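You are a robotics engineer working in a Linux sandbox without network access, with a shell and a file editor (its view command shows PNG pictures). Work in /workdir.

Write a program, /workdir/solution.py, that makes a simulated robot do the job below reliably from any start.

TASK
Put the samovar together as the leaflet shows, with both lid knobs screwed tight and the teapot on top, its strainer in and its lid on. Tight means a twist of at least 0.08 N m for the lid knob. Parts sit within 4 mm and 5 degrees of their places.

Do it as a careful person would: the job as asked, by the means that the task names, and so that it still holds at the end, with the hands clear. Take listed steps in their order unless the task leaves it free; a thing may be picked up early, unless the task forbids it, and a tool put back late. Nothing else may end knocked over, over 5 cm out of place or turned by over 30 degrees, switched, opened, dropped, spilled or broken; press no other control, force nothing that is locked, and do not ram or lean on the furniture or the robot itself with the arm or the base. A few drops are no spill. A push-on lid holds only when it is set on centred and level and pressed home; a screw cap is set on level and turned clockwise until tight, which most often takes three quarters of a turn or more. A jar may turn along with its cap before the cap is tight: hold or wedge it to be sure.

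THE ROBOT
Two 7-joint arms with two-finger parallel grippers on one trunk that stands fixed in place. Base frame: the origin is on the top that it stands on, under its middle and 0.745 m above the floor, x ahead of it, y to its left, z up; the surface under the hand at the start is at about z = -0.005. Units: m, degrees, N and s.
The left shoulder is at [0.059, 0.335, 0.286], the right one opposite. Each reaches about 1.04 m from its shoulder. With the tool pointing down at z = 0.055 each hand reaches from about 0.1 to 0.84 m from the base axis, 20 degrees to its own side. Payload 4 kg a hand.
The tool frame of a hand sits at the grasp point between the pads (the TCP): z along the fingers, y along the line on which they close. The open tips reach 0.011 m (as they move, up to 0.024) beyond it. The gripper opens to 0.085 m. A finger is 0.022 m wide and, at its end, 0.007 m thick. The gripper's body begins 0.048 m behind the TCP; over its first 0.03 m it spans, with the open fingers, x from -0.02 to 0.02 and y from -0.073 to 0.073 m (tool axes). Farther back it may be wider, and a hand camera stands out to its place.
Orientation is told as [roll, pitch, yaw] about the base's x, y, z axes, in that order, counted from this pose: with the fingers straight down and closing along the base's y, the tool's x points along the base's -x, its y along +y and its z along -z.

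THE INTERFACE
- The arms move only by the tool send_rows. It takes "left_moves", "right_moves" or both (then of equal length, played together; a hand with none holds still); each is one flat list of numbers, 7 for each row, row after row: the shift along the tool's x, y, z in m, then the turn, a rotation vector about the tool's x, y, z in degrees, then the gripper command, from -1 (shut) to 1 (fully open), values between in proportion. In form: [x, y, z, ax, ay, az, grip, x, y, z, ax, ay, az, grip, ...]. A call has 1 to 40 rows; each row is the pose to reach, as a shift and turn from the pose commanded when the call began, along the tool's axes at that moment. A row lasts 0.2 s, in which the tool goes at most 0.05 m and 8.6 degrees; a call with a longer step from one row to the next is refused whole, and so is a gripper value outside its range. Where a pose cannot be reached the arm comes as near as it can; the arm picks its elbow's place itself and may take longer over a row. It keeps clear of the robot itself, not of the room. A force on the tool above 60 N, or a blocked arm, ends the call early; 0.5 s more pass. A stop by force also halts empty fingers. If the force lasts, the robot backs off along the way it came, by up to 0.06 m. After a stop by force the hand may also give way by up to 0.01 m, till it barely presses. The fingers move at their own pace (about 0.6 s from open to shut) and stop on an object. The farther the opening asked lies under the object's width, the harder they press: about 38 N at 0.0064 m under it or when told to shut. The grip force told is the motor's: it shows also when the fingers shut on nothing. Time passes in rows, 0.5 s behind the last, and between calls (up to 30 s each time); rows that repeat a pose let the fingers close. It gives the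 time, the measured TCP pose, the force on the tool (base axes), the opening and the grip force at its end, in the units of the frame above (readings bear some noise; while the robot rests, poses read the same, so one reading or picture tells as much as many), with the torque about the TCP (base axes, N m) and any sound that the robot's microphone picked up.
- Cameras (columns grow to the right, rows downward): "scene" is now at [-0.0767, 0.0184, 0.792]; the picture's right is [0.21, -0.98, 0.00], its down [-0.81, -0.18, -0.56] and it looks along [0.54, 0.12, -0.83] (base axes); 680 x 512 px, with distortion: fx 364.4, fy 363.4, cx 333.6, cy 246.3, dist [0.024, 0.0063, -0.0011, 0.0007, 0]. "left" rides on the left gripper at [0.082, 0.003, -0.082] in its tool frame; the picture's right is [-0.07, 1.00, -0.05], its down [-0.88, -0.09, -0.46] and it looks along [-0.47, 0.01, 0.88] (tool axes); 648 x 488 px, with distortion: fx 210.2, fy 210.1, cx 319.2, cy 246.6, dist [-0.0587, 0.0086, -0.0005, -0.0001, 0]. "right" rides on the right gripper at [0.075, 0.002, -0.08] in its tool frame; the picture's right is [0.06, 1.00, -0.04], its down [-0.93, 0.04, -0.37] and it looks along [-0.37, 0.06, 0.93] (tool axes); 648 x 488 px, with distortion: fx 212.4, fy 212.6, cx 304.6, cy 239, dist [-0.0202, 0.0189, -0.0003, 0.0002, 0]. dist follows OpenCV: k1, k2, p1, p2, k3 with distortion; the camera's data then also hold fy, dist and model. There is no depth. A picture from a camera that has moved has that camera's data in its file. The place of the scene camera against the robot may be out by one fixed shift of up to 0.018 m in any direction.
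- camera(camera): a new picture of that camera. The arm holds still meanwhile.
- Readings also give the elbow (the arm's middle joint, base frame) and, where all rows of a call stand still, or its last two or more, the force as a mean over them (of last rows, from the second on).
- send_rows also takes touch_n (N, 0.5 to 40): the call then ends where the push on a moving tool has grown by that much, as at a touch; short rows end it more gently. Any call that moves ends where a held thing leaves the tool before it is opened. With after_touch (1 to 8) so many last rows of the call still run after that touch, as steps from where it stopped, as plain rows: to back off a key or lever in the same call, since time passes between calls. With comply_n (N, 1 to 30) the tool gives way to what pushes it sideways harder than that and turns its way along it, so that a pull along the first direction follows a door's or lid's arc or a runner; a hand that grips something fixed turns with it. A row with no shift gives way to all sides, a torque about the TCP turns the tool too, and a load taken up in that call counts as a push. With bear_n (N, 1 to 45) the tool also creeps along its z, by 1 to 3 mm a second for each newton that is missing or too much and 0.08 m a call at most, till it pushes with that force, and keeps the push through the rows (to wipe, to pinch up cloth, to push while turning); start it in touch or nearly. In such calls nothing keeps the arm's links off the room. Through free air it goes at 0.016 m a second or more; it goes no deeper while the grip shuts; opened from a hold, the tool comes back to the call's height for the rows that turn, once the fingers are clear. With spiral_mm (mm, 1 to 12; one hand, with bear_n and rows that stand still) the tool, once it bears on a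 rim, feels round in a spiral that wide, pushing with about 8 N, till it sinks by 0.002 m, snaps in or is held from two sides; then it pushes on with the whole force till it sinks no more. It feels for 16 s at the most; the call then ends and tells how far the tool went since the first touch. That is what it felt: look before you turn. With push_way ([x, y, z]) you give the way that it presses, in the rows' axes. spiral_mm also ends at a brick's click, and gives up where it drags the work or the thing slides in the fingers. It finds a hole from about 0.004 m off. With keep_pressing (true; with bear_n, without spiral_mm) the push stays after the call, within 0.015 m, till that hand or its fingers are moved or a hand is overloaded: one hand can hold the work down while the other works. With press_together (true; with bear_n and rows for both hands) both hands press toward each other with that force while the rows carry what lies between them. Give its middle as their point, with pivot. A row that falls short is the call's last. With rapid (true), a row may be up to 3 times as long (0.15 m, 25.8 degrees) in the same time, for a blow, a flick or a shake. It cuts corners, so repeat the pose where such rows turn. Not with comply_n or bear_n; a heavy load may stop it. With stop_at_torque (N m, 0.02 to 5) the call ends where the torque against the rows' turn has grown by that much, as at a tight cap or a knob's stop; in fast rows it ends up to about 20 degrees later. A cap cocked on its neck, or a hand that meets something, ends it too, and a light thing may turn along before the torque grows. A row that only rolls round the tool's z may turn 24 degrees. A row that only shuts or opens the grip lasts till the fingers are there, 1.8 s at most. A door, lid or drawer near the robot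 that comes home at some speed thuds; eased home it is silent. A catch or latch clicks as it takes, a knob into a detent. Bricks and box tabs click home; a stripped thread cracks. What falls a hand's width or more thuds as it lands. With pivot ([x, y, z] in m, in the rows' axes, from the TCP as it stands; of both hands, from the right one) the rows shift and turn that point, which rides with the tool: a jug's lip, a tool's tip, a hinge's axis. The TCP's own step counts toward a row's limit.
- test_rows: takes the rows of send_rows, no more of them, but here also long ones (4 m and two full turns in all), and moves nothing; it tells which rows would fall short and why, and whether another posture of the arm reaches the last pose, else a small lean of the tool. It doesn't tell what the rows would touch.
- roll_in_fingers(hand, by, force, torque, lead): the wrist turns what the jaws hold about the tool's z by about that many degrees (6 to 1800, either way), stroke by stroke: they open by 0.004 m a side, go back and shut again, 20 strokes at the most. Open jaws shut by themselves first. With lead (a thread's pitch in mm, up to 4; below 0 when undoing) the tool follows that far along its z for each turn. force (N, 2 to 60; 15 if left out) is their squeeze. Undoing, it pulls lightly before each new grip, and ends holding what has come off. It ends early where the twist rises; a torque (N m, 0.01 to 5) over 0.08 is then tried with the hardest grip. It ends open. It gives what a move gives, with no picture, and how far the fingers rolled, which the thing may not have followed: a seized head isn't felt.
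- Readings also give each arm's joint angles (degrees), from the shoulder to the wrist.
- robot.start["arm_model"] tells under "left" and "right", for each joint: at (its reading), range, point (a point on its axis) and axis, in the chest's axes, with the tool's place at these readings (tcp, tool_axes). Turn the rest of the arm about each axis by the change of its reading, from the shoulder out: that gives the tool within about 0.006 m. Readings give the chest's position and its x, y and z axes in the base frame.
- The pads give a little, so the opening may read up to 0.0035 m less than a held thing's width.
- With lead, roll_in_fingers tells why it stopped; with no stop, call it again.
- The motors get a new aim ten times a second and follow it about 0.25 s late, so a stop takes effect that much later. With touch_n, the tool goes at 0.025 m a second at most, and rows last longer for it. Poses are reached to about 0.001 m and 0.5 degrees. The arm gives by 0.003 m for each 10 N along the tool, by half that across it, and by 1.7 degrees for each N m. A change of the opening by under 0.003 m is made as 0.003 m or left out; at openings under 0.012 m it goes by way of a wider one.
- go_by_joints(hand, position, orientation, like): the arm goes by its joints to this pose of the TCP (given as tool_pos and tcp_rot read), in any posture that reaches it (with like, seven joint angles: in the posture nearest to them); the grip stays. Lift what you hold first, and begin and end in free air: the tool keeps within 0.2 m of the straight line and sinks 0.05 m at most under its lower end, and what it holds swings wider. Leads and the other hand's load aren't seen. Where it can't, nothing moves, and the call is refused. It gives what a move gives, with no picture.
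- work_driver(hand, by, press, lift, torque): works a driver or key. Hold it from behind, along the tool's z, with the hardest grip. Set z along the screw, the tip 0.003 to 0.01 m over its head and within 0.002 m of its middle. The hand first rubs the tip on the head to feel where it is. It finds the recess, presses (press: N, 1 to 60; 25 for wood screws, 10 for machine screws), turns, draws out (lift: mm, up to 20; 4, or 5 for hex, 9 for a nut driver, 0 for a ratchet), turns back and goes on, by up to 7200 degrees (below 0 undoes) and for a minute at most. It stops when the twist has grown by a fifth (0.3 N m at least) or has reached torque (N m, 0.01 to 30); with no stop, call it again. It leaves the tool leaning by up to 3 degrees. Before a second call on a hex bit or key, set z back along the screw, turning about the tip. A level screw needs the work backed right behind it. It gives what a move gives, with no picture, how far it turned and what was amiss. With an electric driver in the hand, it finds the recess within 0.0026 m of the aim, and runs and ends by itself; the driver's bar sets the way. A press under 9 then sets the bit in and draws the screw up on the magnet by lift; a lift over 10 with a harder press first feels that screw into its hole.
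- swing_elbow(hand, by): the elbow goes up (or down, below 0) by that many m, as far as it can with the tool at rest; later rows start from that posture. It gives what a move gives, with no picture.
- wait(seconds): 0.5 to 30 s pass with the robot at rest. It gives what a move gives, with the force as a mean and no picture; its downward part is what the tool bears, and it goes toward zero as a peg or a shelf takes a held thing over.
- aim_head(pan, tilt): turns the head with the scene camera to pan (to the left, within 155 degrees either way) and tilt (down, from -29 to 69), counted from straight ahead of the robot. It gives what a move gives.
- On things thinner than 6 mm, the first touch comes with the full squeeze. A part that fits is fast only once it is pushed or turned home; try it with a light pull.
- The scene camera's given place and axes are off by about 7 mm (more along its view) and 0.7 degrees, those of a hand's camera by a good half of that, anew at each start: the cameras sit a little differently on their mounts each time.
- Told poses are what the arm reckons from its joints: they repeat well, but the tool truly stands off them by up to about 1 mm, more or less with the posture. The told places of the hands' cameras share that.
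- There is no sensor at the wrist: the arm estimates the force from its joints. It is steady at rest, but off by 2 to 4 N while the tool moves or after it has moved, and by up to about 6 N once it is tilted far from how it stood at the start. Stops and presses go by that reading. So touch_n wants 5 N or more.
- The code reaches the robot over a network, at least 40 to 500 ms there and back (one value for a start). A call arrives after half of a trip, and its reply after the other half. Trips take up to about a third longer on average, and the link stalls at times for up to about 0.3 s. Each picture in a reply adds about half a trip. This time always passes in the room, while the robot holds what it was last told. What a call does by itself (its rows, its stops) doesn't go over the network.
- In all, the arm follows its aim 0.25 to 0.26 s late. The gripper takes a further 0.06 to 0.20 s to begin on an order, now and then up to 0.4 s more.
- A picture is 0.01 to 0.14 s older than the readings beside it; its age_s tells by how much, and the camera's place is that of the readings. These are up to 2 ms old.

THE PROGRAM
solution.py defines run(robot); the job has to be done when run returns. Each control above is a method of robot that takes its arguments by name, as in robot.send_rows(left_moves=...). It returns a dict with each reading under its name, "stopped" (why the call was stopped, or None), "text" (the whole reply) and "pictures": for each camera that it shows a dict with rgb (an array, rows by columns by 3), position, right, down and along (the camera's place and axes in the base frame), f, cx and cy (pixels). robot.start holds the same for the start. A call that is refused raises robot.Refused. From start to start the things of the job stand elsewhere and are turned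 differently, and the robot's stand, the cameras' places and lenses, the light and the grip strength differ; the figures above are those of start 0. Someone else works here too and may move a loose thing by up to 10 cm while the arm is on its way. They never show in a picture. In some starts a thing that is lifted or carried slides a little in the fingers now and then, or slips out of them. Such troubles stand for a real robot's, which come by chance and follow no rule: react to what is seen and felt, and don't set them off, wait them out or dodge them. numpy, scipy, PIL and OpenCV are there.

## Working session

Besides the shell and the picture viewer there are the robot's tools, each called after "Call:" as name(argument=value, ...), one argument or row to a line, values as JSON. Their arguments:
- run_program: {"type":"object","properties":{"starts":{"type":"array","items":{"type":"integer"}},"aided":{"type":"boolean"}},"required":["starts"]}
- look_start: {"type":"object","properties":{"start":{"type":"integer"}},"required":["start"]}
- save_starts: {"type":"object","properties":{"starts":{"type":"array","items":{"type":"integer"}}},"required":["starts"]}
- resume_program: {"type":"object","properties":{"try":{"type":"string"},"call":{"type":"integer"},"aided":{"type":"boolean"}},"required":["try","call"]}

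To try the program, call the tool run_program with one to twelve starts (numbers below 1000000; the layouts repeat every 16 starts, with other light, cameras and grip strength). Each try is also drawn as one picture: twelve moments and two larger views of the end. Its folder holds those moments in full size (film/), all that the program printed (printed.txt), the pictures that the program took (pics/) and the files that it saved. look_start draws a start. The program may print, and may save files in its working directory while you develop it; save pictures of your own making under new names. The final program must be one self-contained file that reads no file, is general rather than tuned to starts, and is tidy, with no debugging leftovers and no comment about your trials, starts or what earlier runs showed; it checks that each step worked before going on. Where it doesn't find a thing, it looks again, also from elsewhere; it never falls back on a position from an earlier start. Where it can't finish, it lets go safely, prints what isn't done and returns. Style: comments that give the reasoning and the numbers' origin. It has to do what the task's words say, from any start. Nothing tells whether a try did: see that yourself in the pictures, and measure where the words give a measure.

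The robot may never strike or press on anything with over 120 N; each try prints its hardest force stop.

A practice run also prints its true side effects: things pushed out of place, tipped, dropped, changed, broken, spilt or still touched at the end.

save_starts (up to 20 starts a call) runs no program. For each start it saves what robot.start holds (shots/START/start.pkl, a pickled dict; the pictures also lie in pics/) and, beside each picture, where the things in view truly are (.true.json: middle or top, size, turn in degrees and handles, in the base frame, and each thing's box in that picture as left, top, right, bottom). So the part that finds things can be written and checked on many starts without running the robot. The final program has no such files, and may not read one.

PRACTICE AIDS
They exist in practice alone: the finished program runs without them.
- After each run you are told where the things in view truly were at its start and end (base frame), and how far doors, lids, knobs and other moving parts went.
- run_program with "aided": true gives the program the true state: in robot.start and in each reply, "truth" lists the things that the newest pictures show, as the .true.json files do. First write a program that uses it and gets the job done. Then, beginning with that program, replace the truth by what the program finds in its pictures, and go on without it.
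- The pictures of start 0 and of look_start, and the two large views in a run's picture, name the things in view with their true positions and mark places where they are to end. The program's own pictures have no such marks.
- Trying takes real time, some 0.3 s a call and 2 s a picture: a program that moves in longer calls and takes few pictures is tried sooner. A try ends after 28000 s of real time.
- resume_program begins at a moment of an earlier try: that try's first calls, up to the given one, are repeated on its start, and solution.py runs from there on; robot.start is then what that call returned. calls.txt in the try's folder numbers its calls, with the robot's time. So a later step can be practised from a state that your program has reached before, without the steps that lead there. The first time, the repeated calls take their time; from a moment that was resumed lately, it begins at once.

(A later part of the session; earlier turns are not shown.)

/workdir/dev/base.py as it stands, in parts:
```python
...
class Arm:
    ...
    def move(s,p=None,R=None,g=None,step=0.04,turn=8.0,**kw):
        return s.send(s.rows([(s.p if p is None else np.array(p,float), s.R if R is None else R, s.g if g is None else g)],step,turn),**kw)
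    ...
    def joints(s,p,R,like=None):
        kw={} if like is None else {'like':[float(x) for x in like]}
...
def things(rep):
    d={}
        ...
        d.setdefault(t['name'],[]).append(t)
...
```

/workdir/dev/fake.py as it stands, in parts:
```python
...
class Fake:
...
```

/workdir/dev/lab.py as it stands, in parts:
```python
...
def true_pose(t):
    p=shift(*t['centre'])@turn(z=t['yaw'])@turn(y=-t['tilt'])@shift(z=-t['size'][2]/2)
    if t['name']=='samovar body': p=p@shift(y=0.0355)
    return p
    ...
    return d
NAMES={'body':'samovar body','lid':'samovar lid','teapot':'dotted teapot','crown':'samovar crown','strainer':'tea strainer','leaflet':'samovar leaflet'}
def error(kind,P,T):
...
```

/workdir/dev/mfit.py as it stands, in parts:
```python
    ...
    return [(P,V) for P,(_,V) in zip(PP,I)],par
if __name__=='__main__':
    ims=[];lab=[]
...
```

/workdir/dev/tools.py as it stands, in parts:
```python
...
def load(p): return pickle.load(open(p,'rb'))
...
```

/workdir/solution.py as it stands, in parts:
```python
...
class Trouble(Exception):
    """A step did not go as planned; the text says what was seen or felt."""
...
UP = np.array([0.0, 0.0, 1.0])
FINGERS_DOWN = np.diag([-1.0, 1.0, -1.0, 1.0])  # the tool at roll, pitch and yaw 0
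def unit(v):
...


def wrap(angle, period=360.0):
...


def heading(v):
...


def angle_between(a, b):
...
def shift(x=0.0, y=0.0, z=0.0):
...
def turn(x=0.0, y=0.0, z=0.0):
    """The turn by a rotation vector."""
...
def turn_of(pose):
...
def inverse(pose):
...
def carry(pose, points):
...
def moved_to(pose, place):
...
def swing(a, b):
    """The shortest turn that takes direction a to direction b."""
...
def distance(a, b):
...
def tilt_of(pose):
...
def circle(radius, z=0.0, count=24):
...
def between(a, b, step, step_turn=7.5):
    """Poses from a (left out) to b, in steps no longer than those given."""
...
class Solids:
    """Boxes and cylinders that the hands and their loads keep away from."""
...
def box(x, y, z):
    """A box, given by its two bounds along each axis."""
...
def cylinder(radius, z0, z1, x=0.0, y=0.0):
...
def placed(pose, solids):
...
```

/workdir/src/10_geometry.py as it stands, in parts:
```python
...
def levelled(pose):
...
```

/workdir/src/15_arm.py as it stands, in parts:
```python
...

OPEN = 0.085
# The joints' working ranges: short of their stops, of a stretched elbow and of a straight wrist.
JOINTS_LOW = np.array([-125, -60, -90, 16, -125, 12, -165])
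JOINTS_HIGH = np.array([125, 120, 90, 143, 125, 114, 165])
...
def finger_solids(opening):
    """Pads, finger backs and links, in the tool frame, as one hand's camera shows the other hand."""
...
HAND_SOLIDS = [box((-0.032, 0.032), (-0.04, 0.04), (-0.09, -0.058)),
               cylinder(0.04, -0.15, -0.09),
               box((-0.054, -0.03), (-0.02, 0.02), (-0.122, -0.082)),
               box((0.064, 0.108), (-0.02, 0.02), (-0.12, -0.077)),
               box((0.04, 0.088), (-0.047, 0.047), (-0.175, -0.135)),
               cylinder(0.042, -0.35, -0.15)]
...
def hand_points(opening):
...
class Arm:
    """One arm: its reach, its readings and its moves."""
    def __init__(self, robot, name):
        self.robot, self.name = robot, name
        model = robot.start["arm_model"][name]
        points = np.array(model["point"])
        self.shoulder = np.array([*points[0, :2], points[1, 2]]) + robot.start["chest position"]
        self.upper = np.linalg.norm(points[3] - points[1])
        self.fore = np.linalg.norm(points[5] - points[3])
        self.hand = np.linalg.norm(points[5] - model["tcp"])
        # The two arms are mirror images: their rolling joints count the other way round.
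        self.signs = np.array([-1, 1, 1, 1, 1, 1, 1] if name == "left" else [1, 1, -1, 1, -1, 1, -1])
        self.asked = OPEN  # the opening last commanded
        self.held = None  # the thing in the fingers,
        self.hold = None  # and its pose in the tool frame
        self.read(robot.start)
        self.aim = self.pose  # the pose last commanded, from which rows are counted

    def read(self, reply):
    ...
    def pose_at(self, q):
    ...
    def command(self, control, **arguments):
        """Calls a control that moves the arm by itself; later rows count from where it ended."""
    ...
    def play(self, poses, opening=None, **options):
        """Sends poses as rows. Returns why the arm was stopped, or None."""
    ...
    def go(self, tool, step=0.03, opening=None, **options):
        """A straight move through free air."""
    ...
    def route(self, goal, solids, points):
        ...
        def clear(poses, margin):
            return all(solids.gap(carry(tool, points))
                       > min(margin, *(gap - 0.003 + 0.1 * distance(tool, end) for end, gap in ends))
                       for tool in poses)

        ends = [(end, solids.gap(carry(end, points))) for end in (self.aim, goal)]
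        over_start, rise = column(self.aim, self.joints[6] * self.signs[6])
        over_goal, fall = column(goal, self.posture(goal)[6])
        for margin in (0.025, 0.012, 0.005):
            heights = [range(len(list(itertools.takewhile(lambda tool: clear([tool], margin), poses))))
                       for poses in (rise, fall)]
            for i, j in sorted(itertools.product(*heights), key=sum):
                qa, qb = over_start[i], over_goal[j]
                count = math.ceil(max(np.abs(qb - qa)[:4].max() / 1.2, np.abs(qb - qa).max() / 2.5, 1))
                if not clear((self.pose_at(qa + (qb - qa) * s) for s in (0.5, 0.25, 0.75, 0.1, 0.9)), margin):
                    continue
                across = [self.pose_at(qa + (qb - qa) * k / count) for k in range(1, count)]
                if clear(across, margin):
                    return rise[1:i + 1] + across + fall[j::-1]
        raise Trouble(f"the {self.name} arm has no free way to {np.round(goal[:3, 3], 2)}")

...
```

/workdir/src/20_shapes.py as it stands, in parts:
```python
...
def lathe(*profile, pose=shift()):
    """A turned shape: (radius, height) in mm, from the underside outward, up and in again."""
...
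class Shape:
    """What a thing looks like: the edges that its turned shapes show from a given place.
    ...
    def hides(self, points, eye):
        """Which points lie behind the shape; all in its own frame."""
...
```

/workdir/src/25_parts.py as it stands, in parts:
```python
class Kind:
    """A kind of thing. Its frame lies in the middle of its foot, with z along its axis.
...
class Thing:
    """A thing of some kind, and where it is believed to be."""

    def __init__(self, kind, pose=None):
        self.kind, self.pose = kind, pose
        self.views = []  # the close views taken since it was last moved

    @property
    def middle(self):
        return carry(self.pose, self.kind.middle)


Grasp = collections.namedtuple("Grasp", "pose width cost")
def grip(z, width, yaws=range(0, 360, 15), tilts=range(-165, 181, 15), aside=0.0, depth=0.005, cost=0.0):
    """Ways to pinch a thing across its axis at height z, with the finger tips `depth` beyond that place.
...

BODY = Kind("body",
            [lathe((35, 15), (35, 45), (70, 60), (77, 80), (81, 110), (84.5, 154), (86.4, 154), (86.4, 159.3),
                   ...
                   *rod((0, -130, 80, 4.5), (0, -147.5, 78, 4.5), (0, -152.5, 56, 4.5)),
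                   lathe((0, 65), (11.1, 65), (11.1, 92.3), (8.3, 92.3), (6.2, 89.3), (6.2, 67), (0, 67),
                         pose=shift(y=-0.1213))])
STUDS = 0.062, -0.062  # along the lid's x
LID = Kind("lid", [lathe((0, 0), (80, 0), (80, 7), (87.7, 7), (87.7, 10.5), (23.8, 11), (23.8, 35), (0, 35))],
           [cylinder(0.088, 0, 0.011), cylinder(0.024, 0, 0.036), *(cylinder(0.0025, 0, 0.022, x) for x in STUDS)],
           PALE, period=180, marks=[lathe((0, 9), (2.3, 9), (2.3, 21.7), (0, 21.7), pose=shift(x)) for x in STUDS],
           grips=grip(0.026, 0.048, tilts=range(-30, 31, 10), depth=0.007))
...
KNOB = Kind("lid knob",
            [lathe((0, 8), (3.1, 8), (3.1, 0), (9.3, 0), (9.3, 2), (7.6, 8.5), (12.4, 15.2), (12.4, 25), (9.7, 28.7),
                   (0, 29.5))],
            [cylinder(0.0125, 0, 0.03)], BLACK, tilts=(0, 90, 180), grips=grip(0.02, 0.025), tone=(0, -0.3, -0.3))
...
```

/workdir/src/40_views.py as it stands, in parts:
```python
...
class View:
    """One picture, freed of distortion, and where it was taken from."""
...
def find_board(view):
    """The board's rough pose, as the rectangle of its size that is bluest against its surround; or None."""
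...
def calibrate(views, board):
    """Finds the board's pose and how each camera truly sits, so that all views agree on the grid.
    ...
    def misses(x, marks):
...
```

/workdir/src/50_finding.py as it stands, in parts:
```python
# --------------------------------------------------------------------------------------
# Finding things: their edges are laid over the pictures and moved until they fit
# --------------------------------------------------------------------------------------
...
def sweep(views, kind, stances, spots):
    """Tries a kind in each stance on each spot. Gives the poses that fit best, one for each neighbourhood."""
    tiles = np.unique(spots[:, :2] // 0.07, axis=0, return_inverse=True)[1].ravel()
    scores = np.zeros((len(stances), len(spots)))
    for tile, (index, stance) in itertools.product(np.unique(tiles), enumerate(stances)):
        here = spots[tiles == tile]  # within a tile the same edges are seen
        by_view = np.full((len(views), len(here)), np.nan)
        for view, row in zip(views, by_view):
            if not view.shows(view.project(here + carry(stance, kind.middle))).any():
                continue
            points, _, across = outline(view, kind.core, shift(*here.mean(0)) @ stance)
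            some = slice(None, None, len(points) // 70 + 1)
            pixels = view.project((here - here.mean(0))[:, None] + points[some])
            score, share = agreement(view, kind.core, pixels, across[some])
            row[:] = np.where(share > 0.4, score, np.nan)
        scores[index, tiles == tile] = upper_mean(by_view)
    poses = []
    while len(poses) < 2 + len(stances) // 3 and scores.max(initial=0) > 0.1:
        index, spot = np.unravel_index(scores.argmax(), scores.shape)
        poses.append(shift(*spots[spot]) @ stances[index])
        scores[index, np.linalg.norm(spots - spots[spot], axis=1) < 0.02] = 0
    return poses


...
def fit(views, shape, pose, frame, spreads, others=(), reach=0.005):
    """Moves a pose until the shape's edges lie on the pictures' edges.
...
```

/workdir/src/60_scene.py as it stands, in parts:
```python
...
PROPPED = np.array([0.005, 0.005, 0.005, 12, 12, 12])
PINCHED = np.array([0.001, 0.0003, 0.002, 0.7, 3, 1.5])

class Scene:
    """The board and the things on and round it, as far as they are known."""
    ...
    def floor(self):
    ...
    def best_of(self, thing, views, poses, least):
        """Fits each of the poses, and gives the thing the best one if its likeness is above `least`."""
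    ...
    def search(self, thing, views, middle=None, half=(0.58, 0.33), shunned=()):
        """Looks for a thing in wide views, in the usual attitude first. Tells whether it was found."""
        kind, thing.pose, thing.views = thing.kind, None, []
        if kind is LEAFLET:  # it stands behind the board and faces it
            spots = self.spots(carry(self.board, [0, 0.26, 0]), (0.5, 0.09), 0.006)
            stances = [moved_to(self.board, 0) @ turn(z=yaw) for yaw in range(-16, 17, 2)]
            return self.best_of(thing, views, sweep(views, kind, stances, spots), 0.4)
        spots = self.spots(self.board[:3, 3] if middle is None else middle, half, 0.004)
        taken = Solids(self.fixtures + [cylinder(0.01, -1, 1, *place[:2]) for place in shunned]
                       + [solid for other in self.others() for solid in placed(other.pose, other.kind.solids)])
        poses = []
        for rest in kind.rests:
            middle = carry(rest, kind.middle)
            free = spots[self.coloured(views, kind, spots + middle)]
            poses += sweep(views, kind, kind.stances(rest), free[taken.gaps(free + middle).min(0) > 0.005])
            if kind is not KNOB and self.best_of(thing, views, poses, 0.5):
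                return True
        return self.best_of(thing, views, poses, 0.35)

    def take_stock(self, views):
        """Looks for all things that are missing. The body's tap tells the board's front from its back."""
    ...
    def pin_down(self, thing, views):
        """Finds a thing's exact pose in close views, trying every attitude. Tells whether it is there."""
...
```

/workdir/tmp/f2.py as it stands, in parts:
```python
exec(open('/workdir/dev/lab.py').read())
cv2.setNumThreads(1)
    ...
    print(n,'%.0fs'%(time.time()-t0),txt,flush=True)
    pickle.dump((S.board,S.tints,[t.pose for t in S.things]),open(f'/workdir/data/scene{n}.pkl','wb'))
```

```bash
cd /workdir && python3 - <<'E'
s=open('src/60_scene.py').read()
s=s.replace("""(0.5, 0.09), 0.006)
            stances = [moved_to(self.board, 0) @ turn(z=yaw) for yaw in range(-16, 17, 2)]
            return self.best_of(thing, views, sweep(views, kind, stances, spots), 0.4)""","""(0.5, 0.09), 0.007)
            stances = [moved_to(self.board, 0) @ turn(z=yaw) for yaw in np.arange(-25, 26, 2.5)]
            poses = sweep(views, kind, stances, spots)[:3]  # they may be out by a panel
            return self.best_of(thing, views, [pose @ shift(x) for pose in poses for x in (0, -0.082, 0.082)], 0.38)""")
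open('src/60_scene.py','w').write(s)
s=open('src/50_finding.py').read()
s=s.replace("spots[:, :2] // 0.07,","spots[:, :2] // (0.06 + kind.radius / 2),")
open('src/50_finding.py','w').write(s)
s=open('src/15_arm.py').read()
s=s.replace("""            for i, j in sorted(itertools.product(*heights), key=sum):
""","""            for i, j in sorted(itertools.product(*heights), key=lambda ij: price[0][ij[0]] + price[1][ij[1]]):
""").replace("""        for margin in (0.025, 0.012, 0.005):
""","""        # A longer way passes above the tallest loose part, in case one has been moved unseen.
        above = 0.09 if distance(self.aim, goal) > 0.1 else -1
        price = [[k + 20 * (carry(tool, points)[:, 2].min() < above) for k, tool in enumerate(poses)]
                 for poses in (rise, fall)]
        for margin in (0.025, 0.012, 0.005):
""")
open('src/15_arm.py','w').write(s)
E
cat > src/70_planning.py <<'E'
# --------------------------------------------------------------------------------------
# Planning: which arm, which grasp, and from where to look
# --------------------------------------------------------------------------------------

BACK = 0.06  # a grasp begins and ends this far back along the fingers
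GAPE, LOOSE = 0.02, 0.012  # the fingers open this much wider than a thing to take it, and to let it go

Plan = collections.namedtuple("Plan", "worth arm grasp goal")


def lean_of(tool):
    return math.degrees(math.acos(np.clip(-tool[2, 2], -1, 1)))


def comfort(arm, tool):
    """Up to 20 points for a pose that the arm works at easily, with the fingers down and the pads level."""
    if tool[2, 2] > -0.6 or abs(tool[2, 1]) > 0.4:
        return -math.inf
    ease = min(arm.ease(pose) for pose in (tool, tool @ shift(z=-BACK), shift(z=0.045) @ tool))
    if ease < 1:
        return -math.inf
    # With its last joint far round, the arm swings its elbow out.
    return min(ease, 20) - 0.4 * lean_of(tool) - 30 * abs(tool[2, 1]) - (arm.posture(tool)[6] / 40) ** 2


def room(tool, opening, around, touched):
    """Up to 40 points for room round the hand. It may come closer to `touched`: the thing and the floor."""
    ways = [carry(tool @ shift(z=-back), hand_points(round(opening, 3))) for back in (0, 0.02, BACK)]
    gap, near = min(map(around.gap, ways)), touched.gap(ways[0])
    if gap < 0.0015 or near < 0.001:
        return -math.inf
    return 30 * math.sqrt(min(gap / 0.02, 1)) + 10 * min(near / 0.004, 1)


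def best_plan(scene, arms, thing, start, goals, grasps):
    """The best way to take a thing from a pose to one of the goals without letting go; or None.

    `arms` and `goals` pair each choice with points of its own.
    """
    kind, around = thing.kind, Solids(scene.obstacles(thing))
    known = {}

    def once(rate, key, tool):  # many grasps of a round thing put the tool in the same pose
        key = *key, (tool.round(4) + 0).tobytes()
        if key not in known:
            known[key] = rate()
        return known[key]

    def comfort_at(arm, tool):
        return once(lambda: comfort(arm, tool), [arm], tool)

    def room_at(pose, grasp, opening):
        return once(lambda: room(pose @ grasp.pose, opening, around, Solids(scene.floor() + placed(pose, kind.solids))),
                    [opening], pose @ grasp.pose)

    ends = np.array([goal @ turn(z=yaw) for goal, _ in goals for yaw in range(0, 360, kind.period or 15)])
    bonuses = np.repeat([bonus for _, bonus in goals], len(ends) // len(goals))
    plans = []
    for (arm, favour), grasp in itertools.product(arms, grasps):
        worth = favour - grasp.cost + comfort(arm, start @ grasp.pose)
        if worth > -math.inf:
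            tools = ends @ grasp.pose
            plans += [Plan(worth + bonuses[k] + comfort_at(arm, tools[k]), arm, grasp, ends[k])
                      for k in np.flatnonzero(tools[:, 2, 2] < -0.6)]
    best = Plan(-math.inf, None, None, None)
    for plan in sorted(plans, key=lambda plan: -plan.worth):
        if plan.worth + 80 <= best.worth:
            break
        worth = plan.worth + room_at(start, plan.grasp, plan.grasp.width + GAPE)
        if worth + 40 > best.worth:
            worth += room_at(plan.goal, plan.grasp, plan.grasp.width + LOOSE)
            if worth > best.worth:
                best = plan._replace(worth=worth)
    return best if best.arm else None


def free_places(scene, arms, thing):
    """A few roomy places on the board to set a thing down: the best for each arm, and for both."""
    spots = scene.spots(scene.board[:3, 3], BOARD_HALF - thing.kind.radius - 0.02, 0.03)
    spots = spots[spots[:, 2] < scene.board[2, 3] + 0.001]
    solids = Solids(scene.obstacles(thing))
    gaps = np.min([solids.gaps(spots + z * UP).min(0) for z in (0.01, 0.13)], 0)
    eases = np.array([[min(arm.ease(shift(*spot + 0.06 * UP) @ turn(z=heading(arm.shoulder - spot)) @ FINGERS_DOWN), 25)
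                       for spot in spots] for arm in arms])
    worth = 250 * np.minimum(gaps, 0.13) - 15 * np.linalg.norm(spots - thing.middle, axis=1)
    worth[gaps < thing.kind.radius + 0.015] = -math.inf
    chosen = set()
    for ease in (*eases, eases.min(0)):
        first = np.argmax(worth + ease)
        chosen |= {first, np.argmax(worth + ease - 100 * (np.linalg.norm(spots - spots[first], axis=1) < 0.08))}
    return [shift(*spots[k]) for k in sorted(chosen) if worth[k] > -math.inf]


def vantages(scene, arm, target, back, count, others):
    """Tool poses from which the hand's camera sees a point from different sides, `back` or more away."""
    solids, options = Solids(scene.obstacles() + scene.floor()), []
    leans = [shift()] + [turn(*way) for lean in (18, 38) for way in circle(lean, 0, 6)]
    for further, lean, yaw in itertools.product((0, 0.05, 0.13), leans, range(0, 360, 30)):
        tool = shift(*target) @ lean @ turn(z=yaw) @ FINGERS_DOWN @ shift(z=-back - further)
        if arm.ease(tool) > 3:
            options.append((tool, carry(tool, EYE), arm.posture(tool), 0.7 * lean_of(tool) + 250 * further))

    def usable(option):
        tool, eye = option[:2]
        return solids.gap(carry(tool, hand_points(OPEN))) > 0.012 and not any(
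            other.kind.shape.hides(carry(inverse(other.pose), [target]), carry(inverse(other.pose), eye))[0]
            for other in others)

    def price(option):
        _, eye, posture, cost = option
        apart = min([50] + [angle_between(eye - target, earlier[1] - target) for earlier in chosen])
        last = chosen[-1][2] if chosen else arm.posture(arm.aim)
        return cost - apart + 0.04 * np.abs(posture - last).max() + (posture[6] / 65) ** 4

    chosen = []
    for _ in range(count):
        chosen += itertools.islice(filter(usable, sorted(options, key=price)), 1)
    if not chosen:
        raise Trouble(f"the {arm.name} hand can get no view of {np.round(target, 2)}")
    return [option[0] for option in chosen]
E
cat > src/80_job.py <<'E'
# --------------------------------------------------------------------------------------
# The job
# --------------------------------------------------------------------------------------

# base: what a part sits on. place: where its foot belongs in that one's frame. depth: how far it goes in or over.
# mate: the small feature that takes it, if there is one.
Seat = collections.namedtuple("Seat", "base place depth mate", defaults=[None])

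PITCH = 0.001  # of the studs' thread
THREAD = 0.004  # a knob slips 7 mm over its stud, and is tight after this much more


class Job:
    """Puts the samovar together."""

    def __init__(self, robot):
        self.robot = robot
        self.arms = [Arm(robot, "left"), Arm(robot, "right")]
        self.mounts = dict.fromkeys(("left", "right", "scene"), shift())
        self.scene = None
        self.seats = {}  # by part, in the leaflet's order
        self.built = []  # the parts that are on the samovar
        self.busy = None  # the arm that is not parked
        self.studied = None  # the arm and the mate for which the samovar was last measured

    # ---- Moving and looking ----

    def obstacles(self, arm):
        other, = (other for other in self.arms if other is not arm)
        solids = placed(other.pose, HAND_SOLIDS + finger_solids(other.opening))
        if self.scene is None:
            return solids + self.fixtures() + [box((-2, 2), (-2, 2), (-0.1, 0.28))]
        return solids + self.scene.floor() + self.scene.obstacles(arm.held)

    def fixtures(self):
        """The robot's own arm bases, and the head's post with its foot."""
        solids = [box((-0.15, 0.02), (-0.06, 0.06), (-0.1, 1)), box((-0.15, 0.09), (-0.06, 0.06), (-0.1, 0.14))]
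        for x, y, z in (arm.shoulder for arm in self.arms):
            solids += [cylinder(0.048, -0.1, z, x, y), cylinder(0.085, z - 0.09, z + 0.06, x, y),
                       box((x - 0.057, x + 0.057), (y - 0.057, y + 0.057), (-0.1, 0.004))]
        return solids

    def travel(self, arm, goal, opening=None):
        """Moves one arm through free air; the other waits at its side."""
        if self.busy not in (None, arm):
            self.park(self.busy)
        self.busy = arm
        solids = Solids(self.obstacles(arm))
        if abs(wrap(arm.joints[0] * arm.signs[0] - arm.posture(arm.aim)[0])) > 60:
            # While the upper arm is near upright, the first and third joints can wind up against each other.
            q = np.clip(arm.posture(shift(z=max(0.42 - arm.aim[2, 3], 0)) @ arm.aim), JOINTS_LOW, JOINTS_HIGH)
            arm.travel(arm.pose_at(q), solids)
            arm.command("go_by_joints", position=arm.reply[arm.name + "_tool_pos"],
                        orientation=arm.reply[arm.name + "_tcp_rot"], like=(q * arm.signs).tolist())
        arm.travel(goal, solids, opening)

    def park(self, arm):
        side = np.sign(arm.shoulder[1])
        self.travel(arm, shift(0.36, 0.64 * side, 0.4) @ turn(z=180 + 45 * side) @ FINGERS_DOWN, OPEN)
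        self.busy = None

    def look(self, arm=None):
        camera = arm.name if arm else "scene"
        picture = self.robot.camera(camera=camera)["pictures"][camera]
        return View(camera, picture, self.mounts[camera], *((arm.pose, arm.opening) if arm else ()))

    def overlook(self, arm, targets):
        """Wide views from 0.44 m, each from another side and with the camera rolled another way."""
        views = []
        sides = [(18, 180, 0), (22, 90, -80), (12, 180, 140), (22, -90, 80), (18, 0, 0)]
        for target, (lean, bearing, roll) in zip(targets, sides):
            out = (target - arm.shoulder) * [1, 1, 0]
            way = (turn(z=heading(out) + bearing) @ turn(y=lean))[:3, 2]
            # The part of the picture that the fingers leave free lies about 16 degrees off the tool's axis.
            tool = swing(UP, way) @ turn(z=heading(out) + 180 + roll) @ FINGERS_DOWN @ turn(y=16)
            for pull in np.arange(0, 0.4, 0.03) * np.sign(np.linalg.norm(out) - 0.42):  # toward the mid reach
                tool[:3, 3] = target - pull * unit(out) + 0.44 * way - tool[:3, :3] @ EYE
                tool[2, 3] = max(tool[2, 3], 0.325)
                if arm.ease(tool) > 3 and Solids(self.obstacles(arm)).gap(carry(tool, hand_points(OPEN))) > 0.005:
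                    self.travel(arm, tool, OPEN)
                    views.append(self.look(arm))
                    break
        return views

    def survey(self, board):
        """Views of the whole board from the head and from both hands."""
        views = []
        for arm in self.arms:
            views += self.overlook(arm, carry(board, np.outer([-0.25, -0.08, 0, 0.08, 0.25], [1, 0, 0])))
        self.park(self.arms[-1])
        return views + [self.look()]

    def get_bearings(self):
        """Finds the board, sets the cameras right by it, and finds the things."""
        for arm in self.arms:
            self.park(arm)
        for pan in (None, 0, 30, -30):
            if pan is not None:
                self.robot.aim_head(pan=pan, tilt=55)
            board = find_board(self.look())
            if board is None:
                continue
            views = self.survey(board)
            try:
                board, self.mounts = calibrate(views, board)
            except Trouble as trouble:
                print(f"Looking again: {trouble}.")
                continue
            scene = Scene(board, views, self.fixtures())
            scene.take_stock(views)
            if scene.body.pose is not None:
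                break
        else:
            raise Trouble("the board with the samovar's body was not found")
        self.scene = scene
        self.seats = {scene.tap: Seat(scene.body, (0, -0.1213, 0.073), 0.02, SOCKET),
                      scene.lid: Seat(scene.body, (0, 0, 0.153), 0.007),
                      **{knob: Seat(scene.lid, (x, 0, 0.01), 0.012, stud) for knob, (x, stud) in zip(scene.knobs, STUDS)},
                      scene.crown: Seat(scene.lid, (0, 0, 0.01), 0.026),
                      scene.teapot: Seat(scene.crown, (0, 0, 0.034), 0.016),
                      scene.strainer: Seat(scene.teapot, (0, 0, 0.042), 0.03),
                      scene.teapot_lid: Seat(scene.strainer, (0, 0, 0.0315), 0.007)}

    def seek(self, thing):
        """Looks for a missing thing: round where it was last, then everywhere."""
        scene = self.scene
        if thing.misses:
            last = thing.misses[-1] * [1, 1, 0]
            arm = min(self.arms, key=lambda arm: abs(np.linalg.norm(last - arm.shoulder) - 0.5) - 0.1 * (arm is self.busy))
            views = self.overlook(arm, [last] * 4) + [self.look()]
            if scene.search(thing, views, last, (0.2, 0.2), thing.misses[:-1]):
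                return
        if not scene.search(thing, self.survey(scene.board), None, (0.68, 0.45), thing.misses[:-1]):
            raise Trouble(f"the {thing.kind.name} was not found")

    def close_views(self, arm, target, back, count, *without):
        views = []
        for tool in vantages(self.scene, arm, target, back, count, self.scene.others(*without)):
            self.travel(arm, tool, OPEN)
            views.append(self.look(arm))
        return views

    def study(self, thing, arm):
        """Measures a loose thing from close by, with the arm that is to take it: each arm errs in its own way."""
        views = self.close_views(arm, thing.middle, 0.06 + 0.6 * thing.kind.radius, 2, thing)
        if not self.scene.pin_down(thing, views):
            raise thing.lost()
        thing.views = views

    def study_samovar(self, arm, part):
        """Measures all that is built, from round the seat of one part."""
        scene, seat = self.scene, self.seats[part]
        on = part in self.built
        target = self.due(part)[:3, 3] + UP * (2 * part.kind.middle[2] if on else seat.depth)
        back = 0.12 if seat.base is scene.body else 0.05 if seat.mate and not on else 0.07
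        views = self.close_views(arm, target + 0.002 * UP, back, 3 if seat.mate and not on else 2, part)
        self.studied = None
        for thing in (scene.body, *self.built):
            self.refit(thing, views, thing is part)
        self.turn_lid_by_knobs()
        if seat.mate and not on:
            seat.base.pose = fit(views, seat.mate, seat.base.pose, shift(*target), MATE, scene.others(), 0.002)
        self.studied = arm, None if on else seat.mate

    def refit(self, thing, views, fresh):
        """Fits a part of the samovar again. One that has just been set on may sit askew."""
        kind, others, before = thing.kind, self.scene.others(thing), thing.pose
        pose = levelled(before)
        if not fresh:
            pose[2, 3] = self.due(thing)[2, 3] if thing in self.seats else self.scene.board[2, 3]
        for reach in (0.008, 0.003):
            pose = fit(views, kind.shape, pose, shift(*carry(pose, kind.middle)), ASKEW if fresh else SEATED, others, reach)
        thing.pose, thing.views = pose, views
        if (fresh or kind is BODY) and likeness(views, kind.shape, pose, others) < 0.25:
            raise thing.lost()

    def turn_lid_by_knobs(self):
        """Once a knob is on, it shows the lid's turn better than the studs do."""
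        lid = self.scene.lid
        ways = [(knob.middle - lid.middle) * self.seats[knob].place[0] for knob in self.scene.knobs if knob in self.built]
        if ways:
            lid.pose = lid.pose @ turn(z=wrap(heading(sum(ways)) - heading(lid.pose[:, 0])))

    # ---- Planning ----

    def due(self, part):
        """Where a part belongs: level on its base, and turned as the body is."""
        base, place = self.seats[part][:2]
        return shift(*carry(levelled(base.pose), place)) @ turn(z=heading(self.scene.body.pose[:, 0]))

    def misfit(self, part):
        """How far a part is from its place, in shares of the task's 4 mm and 5 degrees."""
        off = inverse(self.due(part)) @ part.pose
        turned = wrap(heading(off[:, 0]), part.kind.period) if part.kind.period else 0
        return max(np.linalg.norm(carry(off, part.kind.middle) - part.kind.middle) / 0.004,
                   math.hypot(turned, tilt_of(off)) / 5)

    def next_move(self, part):
        """Plans a part's next move, and tells whether it ends on the samovar.

        A part that cannot go straight to its seat is first stood on the board; one that is upside down
        is laid on its side before that. The hand leans 45 degrees one way to take it and the other to leave it.
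        """
        scene, kind = self.scene, part.kind
        arms = [(arm, 8 * (arm is self.busy)) for arm in self.arms]
        # A knob has to be held along its axis to be screwed on.
        grasps = [grasp for grasp in kind.grips if kind is not KNOB or lean_of(grasp.pose) < 1]
        goals, places = [(self.due(part), 0)], free_places(scene, self.arms, part)
        for rest in [rest for rest in kind.rests if tilt_of(rest) < 95] + [None]:
            plan = best_plan(scene, arms, part, part.pose, goals, grasps)
            if plan or rest is None:
                return plan, rest is kind.rests[0]
            stops = [place @ turn(z=yaw) @ rest for place in places
                     for yaw in range(0, 360 if tilt_of(rest) > 5 else kind.period or 1, 45)]
            onward = [best_plan(scene, arms, part, stop, goals, grasps) for stop in stops]
            goals = [(stop, plan.worth) for stop, plan in zip(stops, onward) if plan]
            goals = sorted(goals, key=lambda goal: -goal[1])[:8]
            grasps, places = kind.grips, [shift(*goal[:2, 3], places[0][2, 3]) for goal, _ in goals[:2]]
            if not goals:
                return None, False

    # ---- Handling ----

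    def feel(self, arm, tool, step, force):
        """Moves straight to a pose, or to the first touch on the way. Tells whether it touched."""
        stopped = arm.play(between(arm.aim, tool, step), touch_n=force)
        if stopped and "force" not in stopped:
            raise Trouble(f"the {arm.name} arm stopped: {stopped}")
        return bool(stopped)

    def confirm(self, arm, thing):
        """Makes sure with one more picture that a thing still lies where it was measured."""
        view, others = self.look(arm), self.scene.others(thing)
        pose = fit([view], thing.kind.shape, thing.pose, shift(*thing.middle), SEATED, others)
        if np.linalg.norm(carry(pose, thing.kind.middle) - thing.middle) > 0.004 or likeness(
                [view], thing.kind.shape, pose, others) < 0.25:
            raise thing.lost()

    def close_on(self, arm, thing, grasp):
        arm.grip(0)
        if abs(arm.opening - grasp.width) > 0.0035:
            thing.views = []
            raise Trouble(f"the fingers shut to {arm.opening * 1000:.0f} mm on the {thing.kind.name}")

    def pick(self, arm, thing, grasp, centred):
        """Takes hold of a thing. If it has to be `centred`, it is first pinched crosswise."""
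        scene, tool, opening = self.scene, thing.pose @ grasp.pose, grasp.width + GAPE
        first = tool
        if centred:
            solids = Solids(scene.obstacles(thing)), Solids(scene.floor())
            worths = {side: comfort(arm, tool @ turn(z=side)) + min(room(tool @ turn(z=side * share), opening, *solids)
                                                                    for share in (0.3, 0.6, 1)) for side in (-90, 90)}
            if max(worths.values()) > -math.inf:
                first = tool @ turn(z=max(worths, key=worths.get))
        self.travel(arm, first @ shift(z=-BACK), opening)
        self.confirm(arm, thing)
        if self.feel(arm, first, 0.005, 10):
            thing.views = []
            raise Trouble(f"the fingers met something on their way to the {thing.kind.name}")
        self.confirm(arm, thing)
        if first is not tool:
            self.close_on(arm, thing, grasp)
            arm.grip(grasp.width + LOOSE)
            arm.go(tool)
        self.close_on(arm, thing, grasp)
        arm.held, arm.hold, arm.width = thing, inverse(grasp.pose), arm.opening
        thing.views = []

    def check_hold(self, arm):
        """Sees how the thing now sits in the fingers."""
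        view, thing = self.look(arm), arm.held
        pose = arm.pose @ arm.hold
        for reach in (0.006, 0.003):
            pose = fit([view], thing.kind.shape, pose, arm.pose @ shift(z=0.015), PINCHED, (), reach)
        if abs(arm.opening - arm.width) > 0.003 or likeness([view], thing.kind.shape, pose) < 0.25:
            raise Trouble(f"the {thing.kind.name} does not sit in the fingers as it should")
        arm.hold = inverse(arm.pose) @ pose

    def bring(self, arm, goal, height):
        """Lifts the held thing and brings it over a goal."""
        arm.go(shift(z=0.045) @ arm.aim, 0.012)
        self.travel(arm, shift(z=height + 0.012) @ goal @ inverse(arm.hold))
        self.check_hold(arm)

    def lower(self, arm, goal, height):
        """Lowers the held thing from a height to its goal, by touch. Gives how far short of it it stopped."""
        tool = goal @ inverse(arm.hold)
        arm.go(shift(z=height + 0.003) @ tool, 0.003)
        tool = shift(*(arm.aim - arm.pose)[:2, 3]) @ tool  # friction keeps the arm up to 1 mm off its aim
        arm.go(shift(z=height + 0.002) @ tool)
        self.feel(arm, shift(z=-0.0015) @ tool, 0.002, 6)
        return (arm.pose @ arm.hold)[2, 3] - goal[2, 3]

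    def let_go(self, arm):
        thing, arm.held = arm.held, None
        if thing:
            thing.pose = arm.pose @ arm.hold
        arm.grip(arm.width + LOOSE)
        arm.go(arm.aim @ shift(z=-BACK), 0.012)

    def set_down(self, arm, goal):
        """Sets the held thing down on the board."""
        thing = arm.held
        self.bring(arm, goal, 0.003)
        if self.lower(arm, goal, 0.003) > 0.005:
            raise Trouble(f"the {thing.kind.name} met something over the board")
        self.let_go(arm)
        thing.pose = goal

    def seat(self, arm, goal):
        """Sets the held part on the samovar. Where it stops on a rim, it is lifted and tried a little aside."""
        part = arm.held
        depth = self.seats[part].depth
        if part.kind is KNOB:
            goal, depth = shift(z=THREAD) @ goal, depth - THREAD
        self.bring(arm, goal, depth)
        tries = [np.zeros(3), *circle(0.0009, 0, 6), *circle(0.0017, 0, 12)] if part.kind is KNOB else [np.zeros(3)]
        for aside in tries:
            if self.lower(arm, shift(*aside) @ goal, depth) < 0.0035:
                return
        raise Trouble(f"the {part.kind.name} does not go down to its seat")

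    def screw(self, arm):
        """Screws down the knob that the hand has just set on its stud.

        Long free strokes take most of the thread. The wrist's own short ones feel the twist,
        and are asked for about twice the task's 0.08 N m, since the arm only estimates it.
        """
        knob, arm.held = arm.held, None
        middle = arm.aim @ turn(z=-arm.posture(arm.aim)[6])
        begin, left = arm.posture(arm.aim)[6], 0.85 * 360 * THREAD / PITCH
        while True:
            end = min(STROKE, begin + left)
            angles = np.linspace(begin, end, math.ceil(abs(end - begin) / 8.4) + 1)
            stopped = arm.play([middle @ shift(z=PITCH * (angle - begin) / 360) @ turn(z=angle) for angle in angles],
                               stop_at_torque=0.3)
            middle, left = middle @ shift(z=PITCH * (end - begin) / 360), left - (end - begin)
            if stopped or left < 30:
                break
            arm.grip(arm.width + LOOSE)
            begin = -STROKE
            arm.play([middle @ turn(z=angle) for angle in np.linspace(end, begin, math.ceil((end - begin) / 8.4) + 1)])
            arm.grip(arm.width - 0.003)
        for _ in range(2):
            stopped = arm.command("roll_in_fingers", by=900, force=20, torque=0.16, lead=PITCH * 1000)["stopped"]
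            if stopped:
                break
        knob.pose = self.due(knob)
        if "twist" not in (stopped or ""):
            raise Trouble(f"the knob did not come tight: {stopped}")

    # ---- The steps ----

    def advance(self, part):
        """Makes a part's next move. Tells whether it now sits well on the samovar."""
        if part.pose is None:
            self.seek(part)
        for _ in range(6):
            plan, last = self.next_move(part)
            arm = plan.arm if plan else min(self.arms, key=lambda arm: abs(np.linalg.norm(part.middle - arm.shoulder) - 0.5))
            if plan and last and self.studied != (arm, self.seats[part].mate):
                self.study_samovar(arm, part)
            elif not part.views or plan and part.views[0].camera != arm.name:
                self.study(part, arm)
            else:
                break
        if not plan:
            part.views = []
            raise Trouble(f"no hand can take the {part.kind.name} where it lies")
        self.pick(arm, part, plan.grasp, last and part.kind is KNOB)
        if not last:
            self.set_down(arm, plan.goal)
            return False
        self.studied = None
        self.seat(arm, plan.goal)
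        self.built.append(part)
        if part.kind is KNOB:
            self.screw(arm)
        self.let_go(arm)
        self.study_samovar(arm, part)
        return True

    def run(self):
        self.get_bearings()
        for part in self.seats:
            while part not in self.built:
                self.advance(part)
        self.park(self.busy)


def run(robot):
    Job(robot).run()
E
python3 - <<'E'
s=open('/workdir/src/25_parts.py').read()
s=s.replace("""                   lathe((0, 65), (11.1, 65), (11.1, 92.3), (8.3, 92.3), (6.2, 89.3), (6.2, 67), (0, 67),
                         pose=shift(y=-0.1213))])
STUDS = 0.062, -0.062  # along the lid's x
""","""                   COCK])
""").replace('''BODY = Kind(''','''COCK = lathe((0, 65), (11.1, 65), (11.1, 92.3), (8.3, 92.3), (6.2, 89.3), (6.2, 67), (0, 67), pose=shift(y=-0.1213))
PINS = [lathe((0, 9), (2.3, 9), (2.3, 21.7), (0, 21.7), pose=shift(x)) for x in (0.062, -0.062)]
SOCKET, STUDS = Shape([COCK]), [(pin[0][0, 3], Shape([pin])) for pin in PINS]

BODY = Kind(''').replace("for x in STUDS)],","for x, _ in STUDS)],").replace("marks=[lathe((0, 9), (2.3, 9), (2.3, 21.7), (0, 21.7), pose=shift(x)) for x in STUDS],","marks=PINS,")
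s=s.replace("""
    @property
    def middle(self):
        return carry(self.pose, self.kind.middle)
""","""        self.misses = []  # the places where it was expected, and was not

    @property
    def middle(self):
        return carry(self.pose, self.kind.middle)

    def lost(self):
        \"\"\"Forgets where the thing is, and gives the trouble to raise.\"\"\"
        self.misses.append(self.middle)
        self.pose, self.views = None, []
        return Trouble(f"the {self.kind.name} is not where it was")
""")
open('/workdir/src/25_parts.py','w').write(s)
s=open('/workdir/src/15_arm.py').read()
s=s.replace("OPEN = 0.085\n","OPEN = 0.085\nEYE = np.array([0.08, 0, -0.08])  # about where a hand's camera sits, in the tool frame\n")
s=s.replace("""        self.hold = None  # and its pose in the tool frame
""","""        self.hold = None  # its pose in the tool frame,
        self.width = 0.0  # and the opening at which they took it
""")
open('/workdir/src/15_arm.py','w').write(s)
s=open('/workdir/src/60_scene.py').read()
s=s.replace("PINCHED =","SEATED = np.array([0.003, 0.003, 0.001, 0.2, 0.2, 3])\nASKEW = np.array([0.003, 0.003, 0.003, 3, 3, 3])\nMATE = np.array([0.001, 0.001, 0.0005, 0.01, 0.01, 0.01])\nPINCHED =")
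open('/workdir/src/60_scene.py','w').write(s)
s=open('/workdir/src/80_job.py').read()
s=s.replace("\n\n\nclass Job","\nSTROKE = 110  # the last joint goes this far either way in a free stroke\n\n\nclass Job")
open('/workdir/src/80_job.py','w').write(s)
E
cat > dev/harness.py <<'E'

# ---- development harness (not part of the final program) ----
import pickle, time, base64, zlib, traceback
np.set_printoptions(precision=4, suppress=True, linewidth=200)
_LOG=open('log.txt','w'); _CALLS=open('replies.pkl','wb'); _S=dict(n=0,t=0.0,truth={},job=None,depth=0,pics=0)
NAMES={'body':'samovar body','lid':'samovar lid','teapot':'dotted teapot','crown':'samovar crown','strainer':'tea strainer','leaflet':'samovar leaflet'}
def log(*a): print(f"{_S['n']:4d} {_S['t']:6.1f}"+' '*_S['depth'],*a,file=_LOG,flush=True)
_print=print
def print(*a,**k):
    _print(*a,**k)
    if 'file' not in k: log('PRINT',*a)
def _true_pose(t):
    p=shift(*t['centre'])@turn(z=t['yaw'])@turn(y=-t['tilt'])@shift(z=-t['size'][2]/2)
    return p@shift(y={'samovar body':0.0355,'samovar leaflet':-0.0965}.get(t['name'],0))
def err(kind,P):
    ts=_S['truth'].get(NAMES.get(kind.name,kind.name))
    if P is None: return 'None'
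    if not ts: return f'{carry(P,kind.middle)} tilt {tilt_of(P):.1f}'
    mid=lambda t:carry(_true_pose(t),kind.middle)
    t=min(ts,key=lambda t:np.linalg.norm(mid(t)-carry(P,kind.middle)))
    return f"err{((carry(P,kind.middle)-mid(t))*1000).round(1)} tilt {tilt_of(P):.1f}/{t['tilt']}"+(f" yaw {wrap(heading(P[:,0])-t['yaw'],kind.period):.1f}" if kind.period else '')
class Logged:
    def __init__(s,robot):
        s.r=robot; s.Refused=robot.Refused; s.start=robot.start; s.note('start',{},robot.start)
    def note(s,name,kw,r):
        slim={k:v for k,v in r.items() if k!='pictures'}
        slim['pictures']={c:{**p,'rgb':cv2.imencode('.png',np.asarray(p['rgb'],np.uint8),[cv2.IMWRITE_PNG_COMPRESSION,1])[1]} for c,p in (r.get('pictures') or {}).items()}
        pickle.dump((_S['n'],name,kw,slim),_CALLS); _CALLS.flush(); _S['t']=r.get('t',_S['t'])
        seen={}
        for t in r.get('truth') or []: seen.setdefault(t['name'],[]).append(t)
        if name=='camera': _S['truth'].update(seen)
        if r.get('stopped') or r.get('heard'): log('!',name,(r.get('stopped') or '')[:150],r.get('heard') or '',r.get('fingers rolled',''))
    def __getattr__(s,name):
        def call(**kw):
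            _S['n']+=1; r=getattr(s.r,name)(**kw); s.note(name,kw,r); return r
        return call
def _state(j):
    ix=lambda t:j.scene.things.index(t)
    return dict(n=_S['n'],mounts=j.mounts,board=j.scene.board,tints=j.scene.tints,poses=[t.pose for t in j.scene.things],built=[ix(t) for t in j.built],tight=[ix(t) for t in getattr(j,'tight',[])],
                busy=j.busy and j.busy.name,arms=[(a.aim,a.asked,a.held and ix(a.held),a.hold,a.width) for a in j.arms])
def _restore(j,st):
    j.mounts=st['mounts']; sc=Scene(st['board'],[],j.fixtures()); sc.tints=st['tints']; j.scene=sc; j.seats=seats_of(sc)
    for t,p in zip(sc.things,st['poses']): t.pose=p
    j.built=[sc.things[i] for i in st['built']]; j.tight=[sc.things[i] for i in st['tight']]; j.busy=next((a for a in j.arms if a.name==st['busy']),None)
    for a,(aim,asked,held,hold,width) in zip(j.arms,st['arms']): a.aim,a.asked,a.held,a.hold,a.width=aim,asked,held and sc.things[held],hold,width
    _S['n']=st['n']
def _word(x):
    if isinstance(x,Arm): return x.name
    if isinstance(x,Thing): return x.kind.name
    if isinstance(x,Grasp): return f'grasp(w{x.width} tilt {lean_of(x.pose):.0f})'
    if isinstance(x,Plan): return f'plan({x.worth:.0f} {x.arm.name} {_word(x.grasp)} to {x.goal[:3,3].round(3)} tilt {tilt_of(x.goal):.0f})'
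    if isinstance(x,(tuple,list)): return ' '.join(map(_word,x))
    if isinstance(x,(float,np.floating)): return f'{x:.4f}'
    return str(x) if isinstance(x,(bool,int,str,np.bool_)) else ''
_lk=likeness
def likeness(*a,**k):
    _S['like']=_lk(*a,**k); return _S['like']
def _trace(name,after=None):
    f=getattr(Job,name,None)
    if f is None: return
    def g(j,*a,**k):
        if name in('advance','true_up'): pickle.dump(_state(j),open(f"state{_S['n']:04d}.pkl",'wb')); log('==',name,_word(a))
        t0=time.process_time(); _S['like']=-1; pre=a[0].hold if name=='check_hold' else None
        try: r=f(j,*a,**k)
        except Trouble as e: log(name,_word(a),'TROUBLE',e,'like %.2f'%_S['like']); raise
        if name not in('advance',): log(name,_word(a),'->',_word(r),after(j,*a,**({'pre':pre} if pre is not None else {})) if after else '',f'[{time.process_time()-t0:.0f}s]'*(time.process_time()-t0>3))
        return r
    setattr(Job,name,g)
_q=lambda a:f'q{(a.joints*a.signs).round().astype(int)} F{a.force}'
_trace('advance'); _trace('next_move'); _trace('recover'); _trace('true_up'); _trace('seek',lambda j,t:err(t.kind,t.pose))
_trace('get_bearings',lambda j:''.join(f'\n      {t.kind.name} {err(t.kind,t.pose)}' for t in j.scene.things))
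_trace('study',lambda j,t,a:err(t.kind,t.pose)+' like %.2f'%_lk(t.views,t.kind.shape,t.pose,j.scene.others(t)))
_trace('refit',lambda j,t,v,f:err(t.kind,t.pose)+' like %.2f'%_lk(v,t.kind.shape,t.pose,j.scene.others(t)))
_trace('study_samovar',lambda j,a,p:'base '+err(j.seats[p].base.kind,j.seats[p].base.pose)+' misfits '+' '.join('%.2f'%j.misfit(t) for t in j.built))
_trace('confirm',lambda j,a,t:'like %.2f '%_S['like']+_q(a))
_trace('close_on',lambda j,a,t,g:f'{a.opening}')
_trace('check_hold',lambda j,a,pre:err(a.held.kind,a.pose@a.hold)+' like %.2f'%_S['like']+f' moved {((carry(a.hold,a.held.kind.middle)-carry(pre,a.held.kind.middle))*1000).round(1)} {turn_of(a.hold@inverse(pre)).round(1)}')
_trace('lower',lambda j,a,g,h:f'off {((a.pose@a.hold-g)[:2,3]*1000).round(1)} '+_q(a))
_trace('screw',lambda j,a,*r:_q(a)+f' z {a.pose[2,3]:.4f}')
_run=run
def run(robot):
    t0=time.time(); robot=Logged(robot)
    if RESUME:
        Job.get_bearings=lambda j:_restore(j,pickle.loads(zlib.decompress(base64.b64decode(RESUME))))
    try: _run(robot)
    except Exception: log(traceback.format_exc()); _print(traceback.format_exc()[-600:])
    log('END real %.0f s, cpu %.0f s'%(time.time()-t0,time.process_time()))
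E
cat > dev/build.py <<'E'
"""build.py [final | STATEFILE]"""
import glob,sys,base64,zlib
src='\n\n\n'.join(open(f).read().strip('\n') for f in sorted(glob.glob('/workdir/src/*.py')))+'\n'
arg=sys.argv[1] if len(sys.argv)>1 else None
if arg!='final':
    src+='\nRESUME=%r\n'%(base64.b64encode(zlib.compress(open(arg,'rb').read())) if arg else None)+open('/workdir/dev/harness.py').read()
open('/workdir/solution.py','w').write(src); print(len(src.splitlines()),'lines')
E
python3 - <<'E'
s=open('/workdir/src/80_job.py').read()
a=s.index("        self.scene = scene\n"); b=s.index("    def seek")
s=s[:a]+"        self.scene, self.seats = scene, seats_of(scene)\n\n"+s[b:]
s=s.replace('''

class Job''','''

def seats_of(scene):
    """The leaflet's steps, in its order."""
    return {scene.tap: Seat(scene.body, (0, -0.1213, 0.073), 0.02, SOCKET),
            scene.lid: Seat(scene.body, (0, 0, 0.153), 0.007),
            **{knob: Seat(scene.lid, (x, 0, 0.01), 0.012, stud) for knob, (x, stud) in zip(scene.knobs, STUDS)},
            scene.crown: Seat(scene.lid, (0, 0, 0.01), 0.026),
            scene.teapot: Seat(scene.crown, (0, 0, 0.034), 0.016),
            scene.strainer: Seat(scene.teapot, (0, 0, 0.042), 0.03),
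            scene.teapot_lid: Seat(scene.strainer, (0, 0, 0.0315), 0.007)}


class Job''')
open('/workdir/src/80_job.py','w').write(s)
E
cat > dev/dry.py <<'E'
"""Planning alone, on a kinematic robot with perfect sight: dry.py START..."""
exec(open('/workdir/dev/lab.py').read())
from fake import Fake
import traceback
def dry(n,change=None,only=None):
    F=Fake(n); j=Job(F); out=[]
    F.roll_in_fingers=lambda **k:{**F.r,'stopped':'twist'}
    F.swing_elbow=F.go_by_joints=lambda **k:F.r
    B,tints,P=load(f'/workdir/data/scene{n}.pkl')
    for a in j.arms: j.park(a)
    j.look=lambda arm=None:types.SimpleNamespace(camera=arm and arm.name)
    if not only: out.append(f'{len(j.survey(B))}v')
    sc=j.scene=Scene(B,[],j.fixtures()); j.seats=seats_of(sc)
    for t,p in zip(sc.things,P): t.pose=p
    sc.pin_down=lambda t,v:True
    j.refit=j.confirm=j.check_hold=lambda *a:None
    globals()['fit']=lambda v,s,p,*a:p
    def close_on(a,t,g): a.grip(g.width)
    j.close_on=close_on
    pick=j.pick
    def logged(a,t,g,c): out.append(f'{t.kind.name[:3]+t.kind.name[-1]}:{a.name[0]}{lean_of(t.pose@g.pose):.0f}/{lean_of(g.pose):.0f}'+'w'*(g.cost>5)); pick(a,t,g,c)
    j.pick=logged; t0=time.time()
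    for k,part in enumerate(j.seats):
        try:
            if only and k not in only: raise StopIteration
            if change: change(j,part)
            for _ in range(5):
                if part not in j.built: j.advance(part)
            if part not in j.built: raise Trouble('loops')
        except StopIteration: pass
        except Trouble as e: out.append(f'<{e}>'); [setattr(a,'held',None) for a in j.arms]
        if part not in j.built: part.pose=j.due(part); j.built.append(part)
    return f'{F.r["t"]:.0f}s cpu{time.time()-t0:.0f} '+' '.join(out)
if __name__=='__main__':
    for n in map(int,sys.argv[1:]): print(n,dry(n),flush=True)
E
export OMP_NUM_THREADS=1 OPENBLAS_NUM_THREADS=1; (timeout 550 python3 tmp/f2.py 5 9 > tmp/o1.txt 2>&1 &  timeout 550 python3 dev/dry.py 14 0 > tmp/o2.txt 2>&1; wait); cat tmp/o1.txt tmp/o2.txt
```

```text
5 31s  leaflet[ 2.6 -9.5 -3.3] a1 y-1
9 31s 
14 680s cpu42 11v tape:l0/0w lidd:r0/0 lidb:l45/135 lidb:r45/45 lidb:r0/0 lidb:r0/90 lidb:r45/45 lidb:r0/0 cron:r0/0 teat:r0/0 strr:r15/15 tead:r15/15
0 649s cpu43 11v tape:r1/0w lidd:r0/0 lidb:r0/90 lidb:r45/45 lidb:r0/0 lidb:r15/105 lidb:r45/45 lidb:r0/0 cron:r0/0 teat:r0/0 strr:r15/15 tead:r15/15
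```

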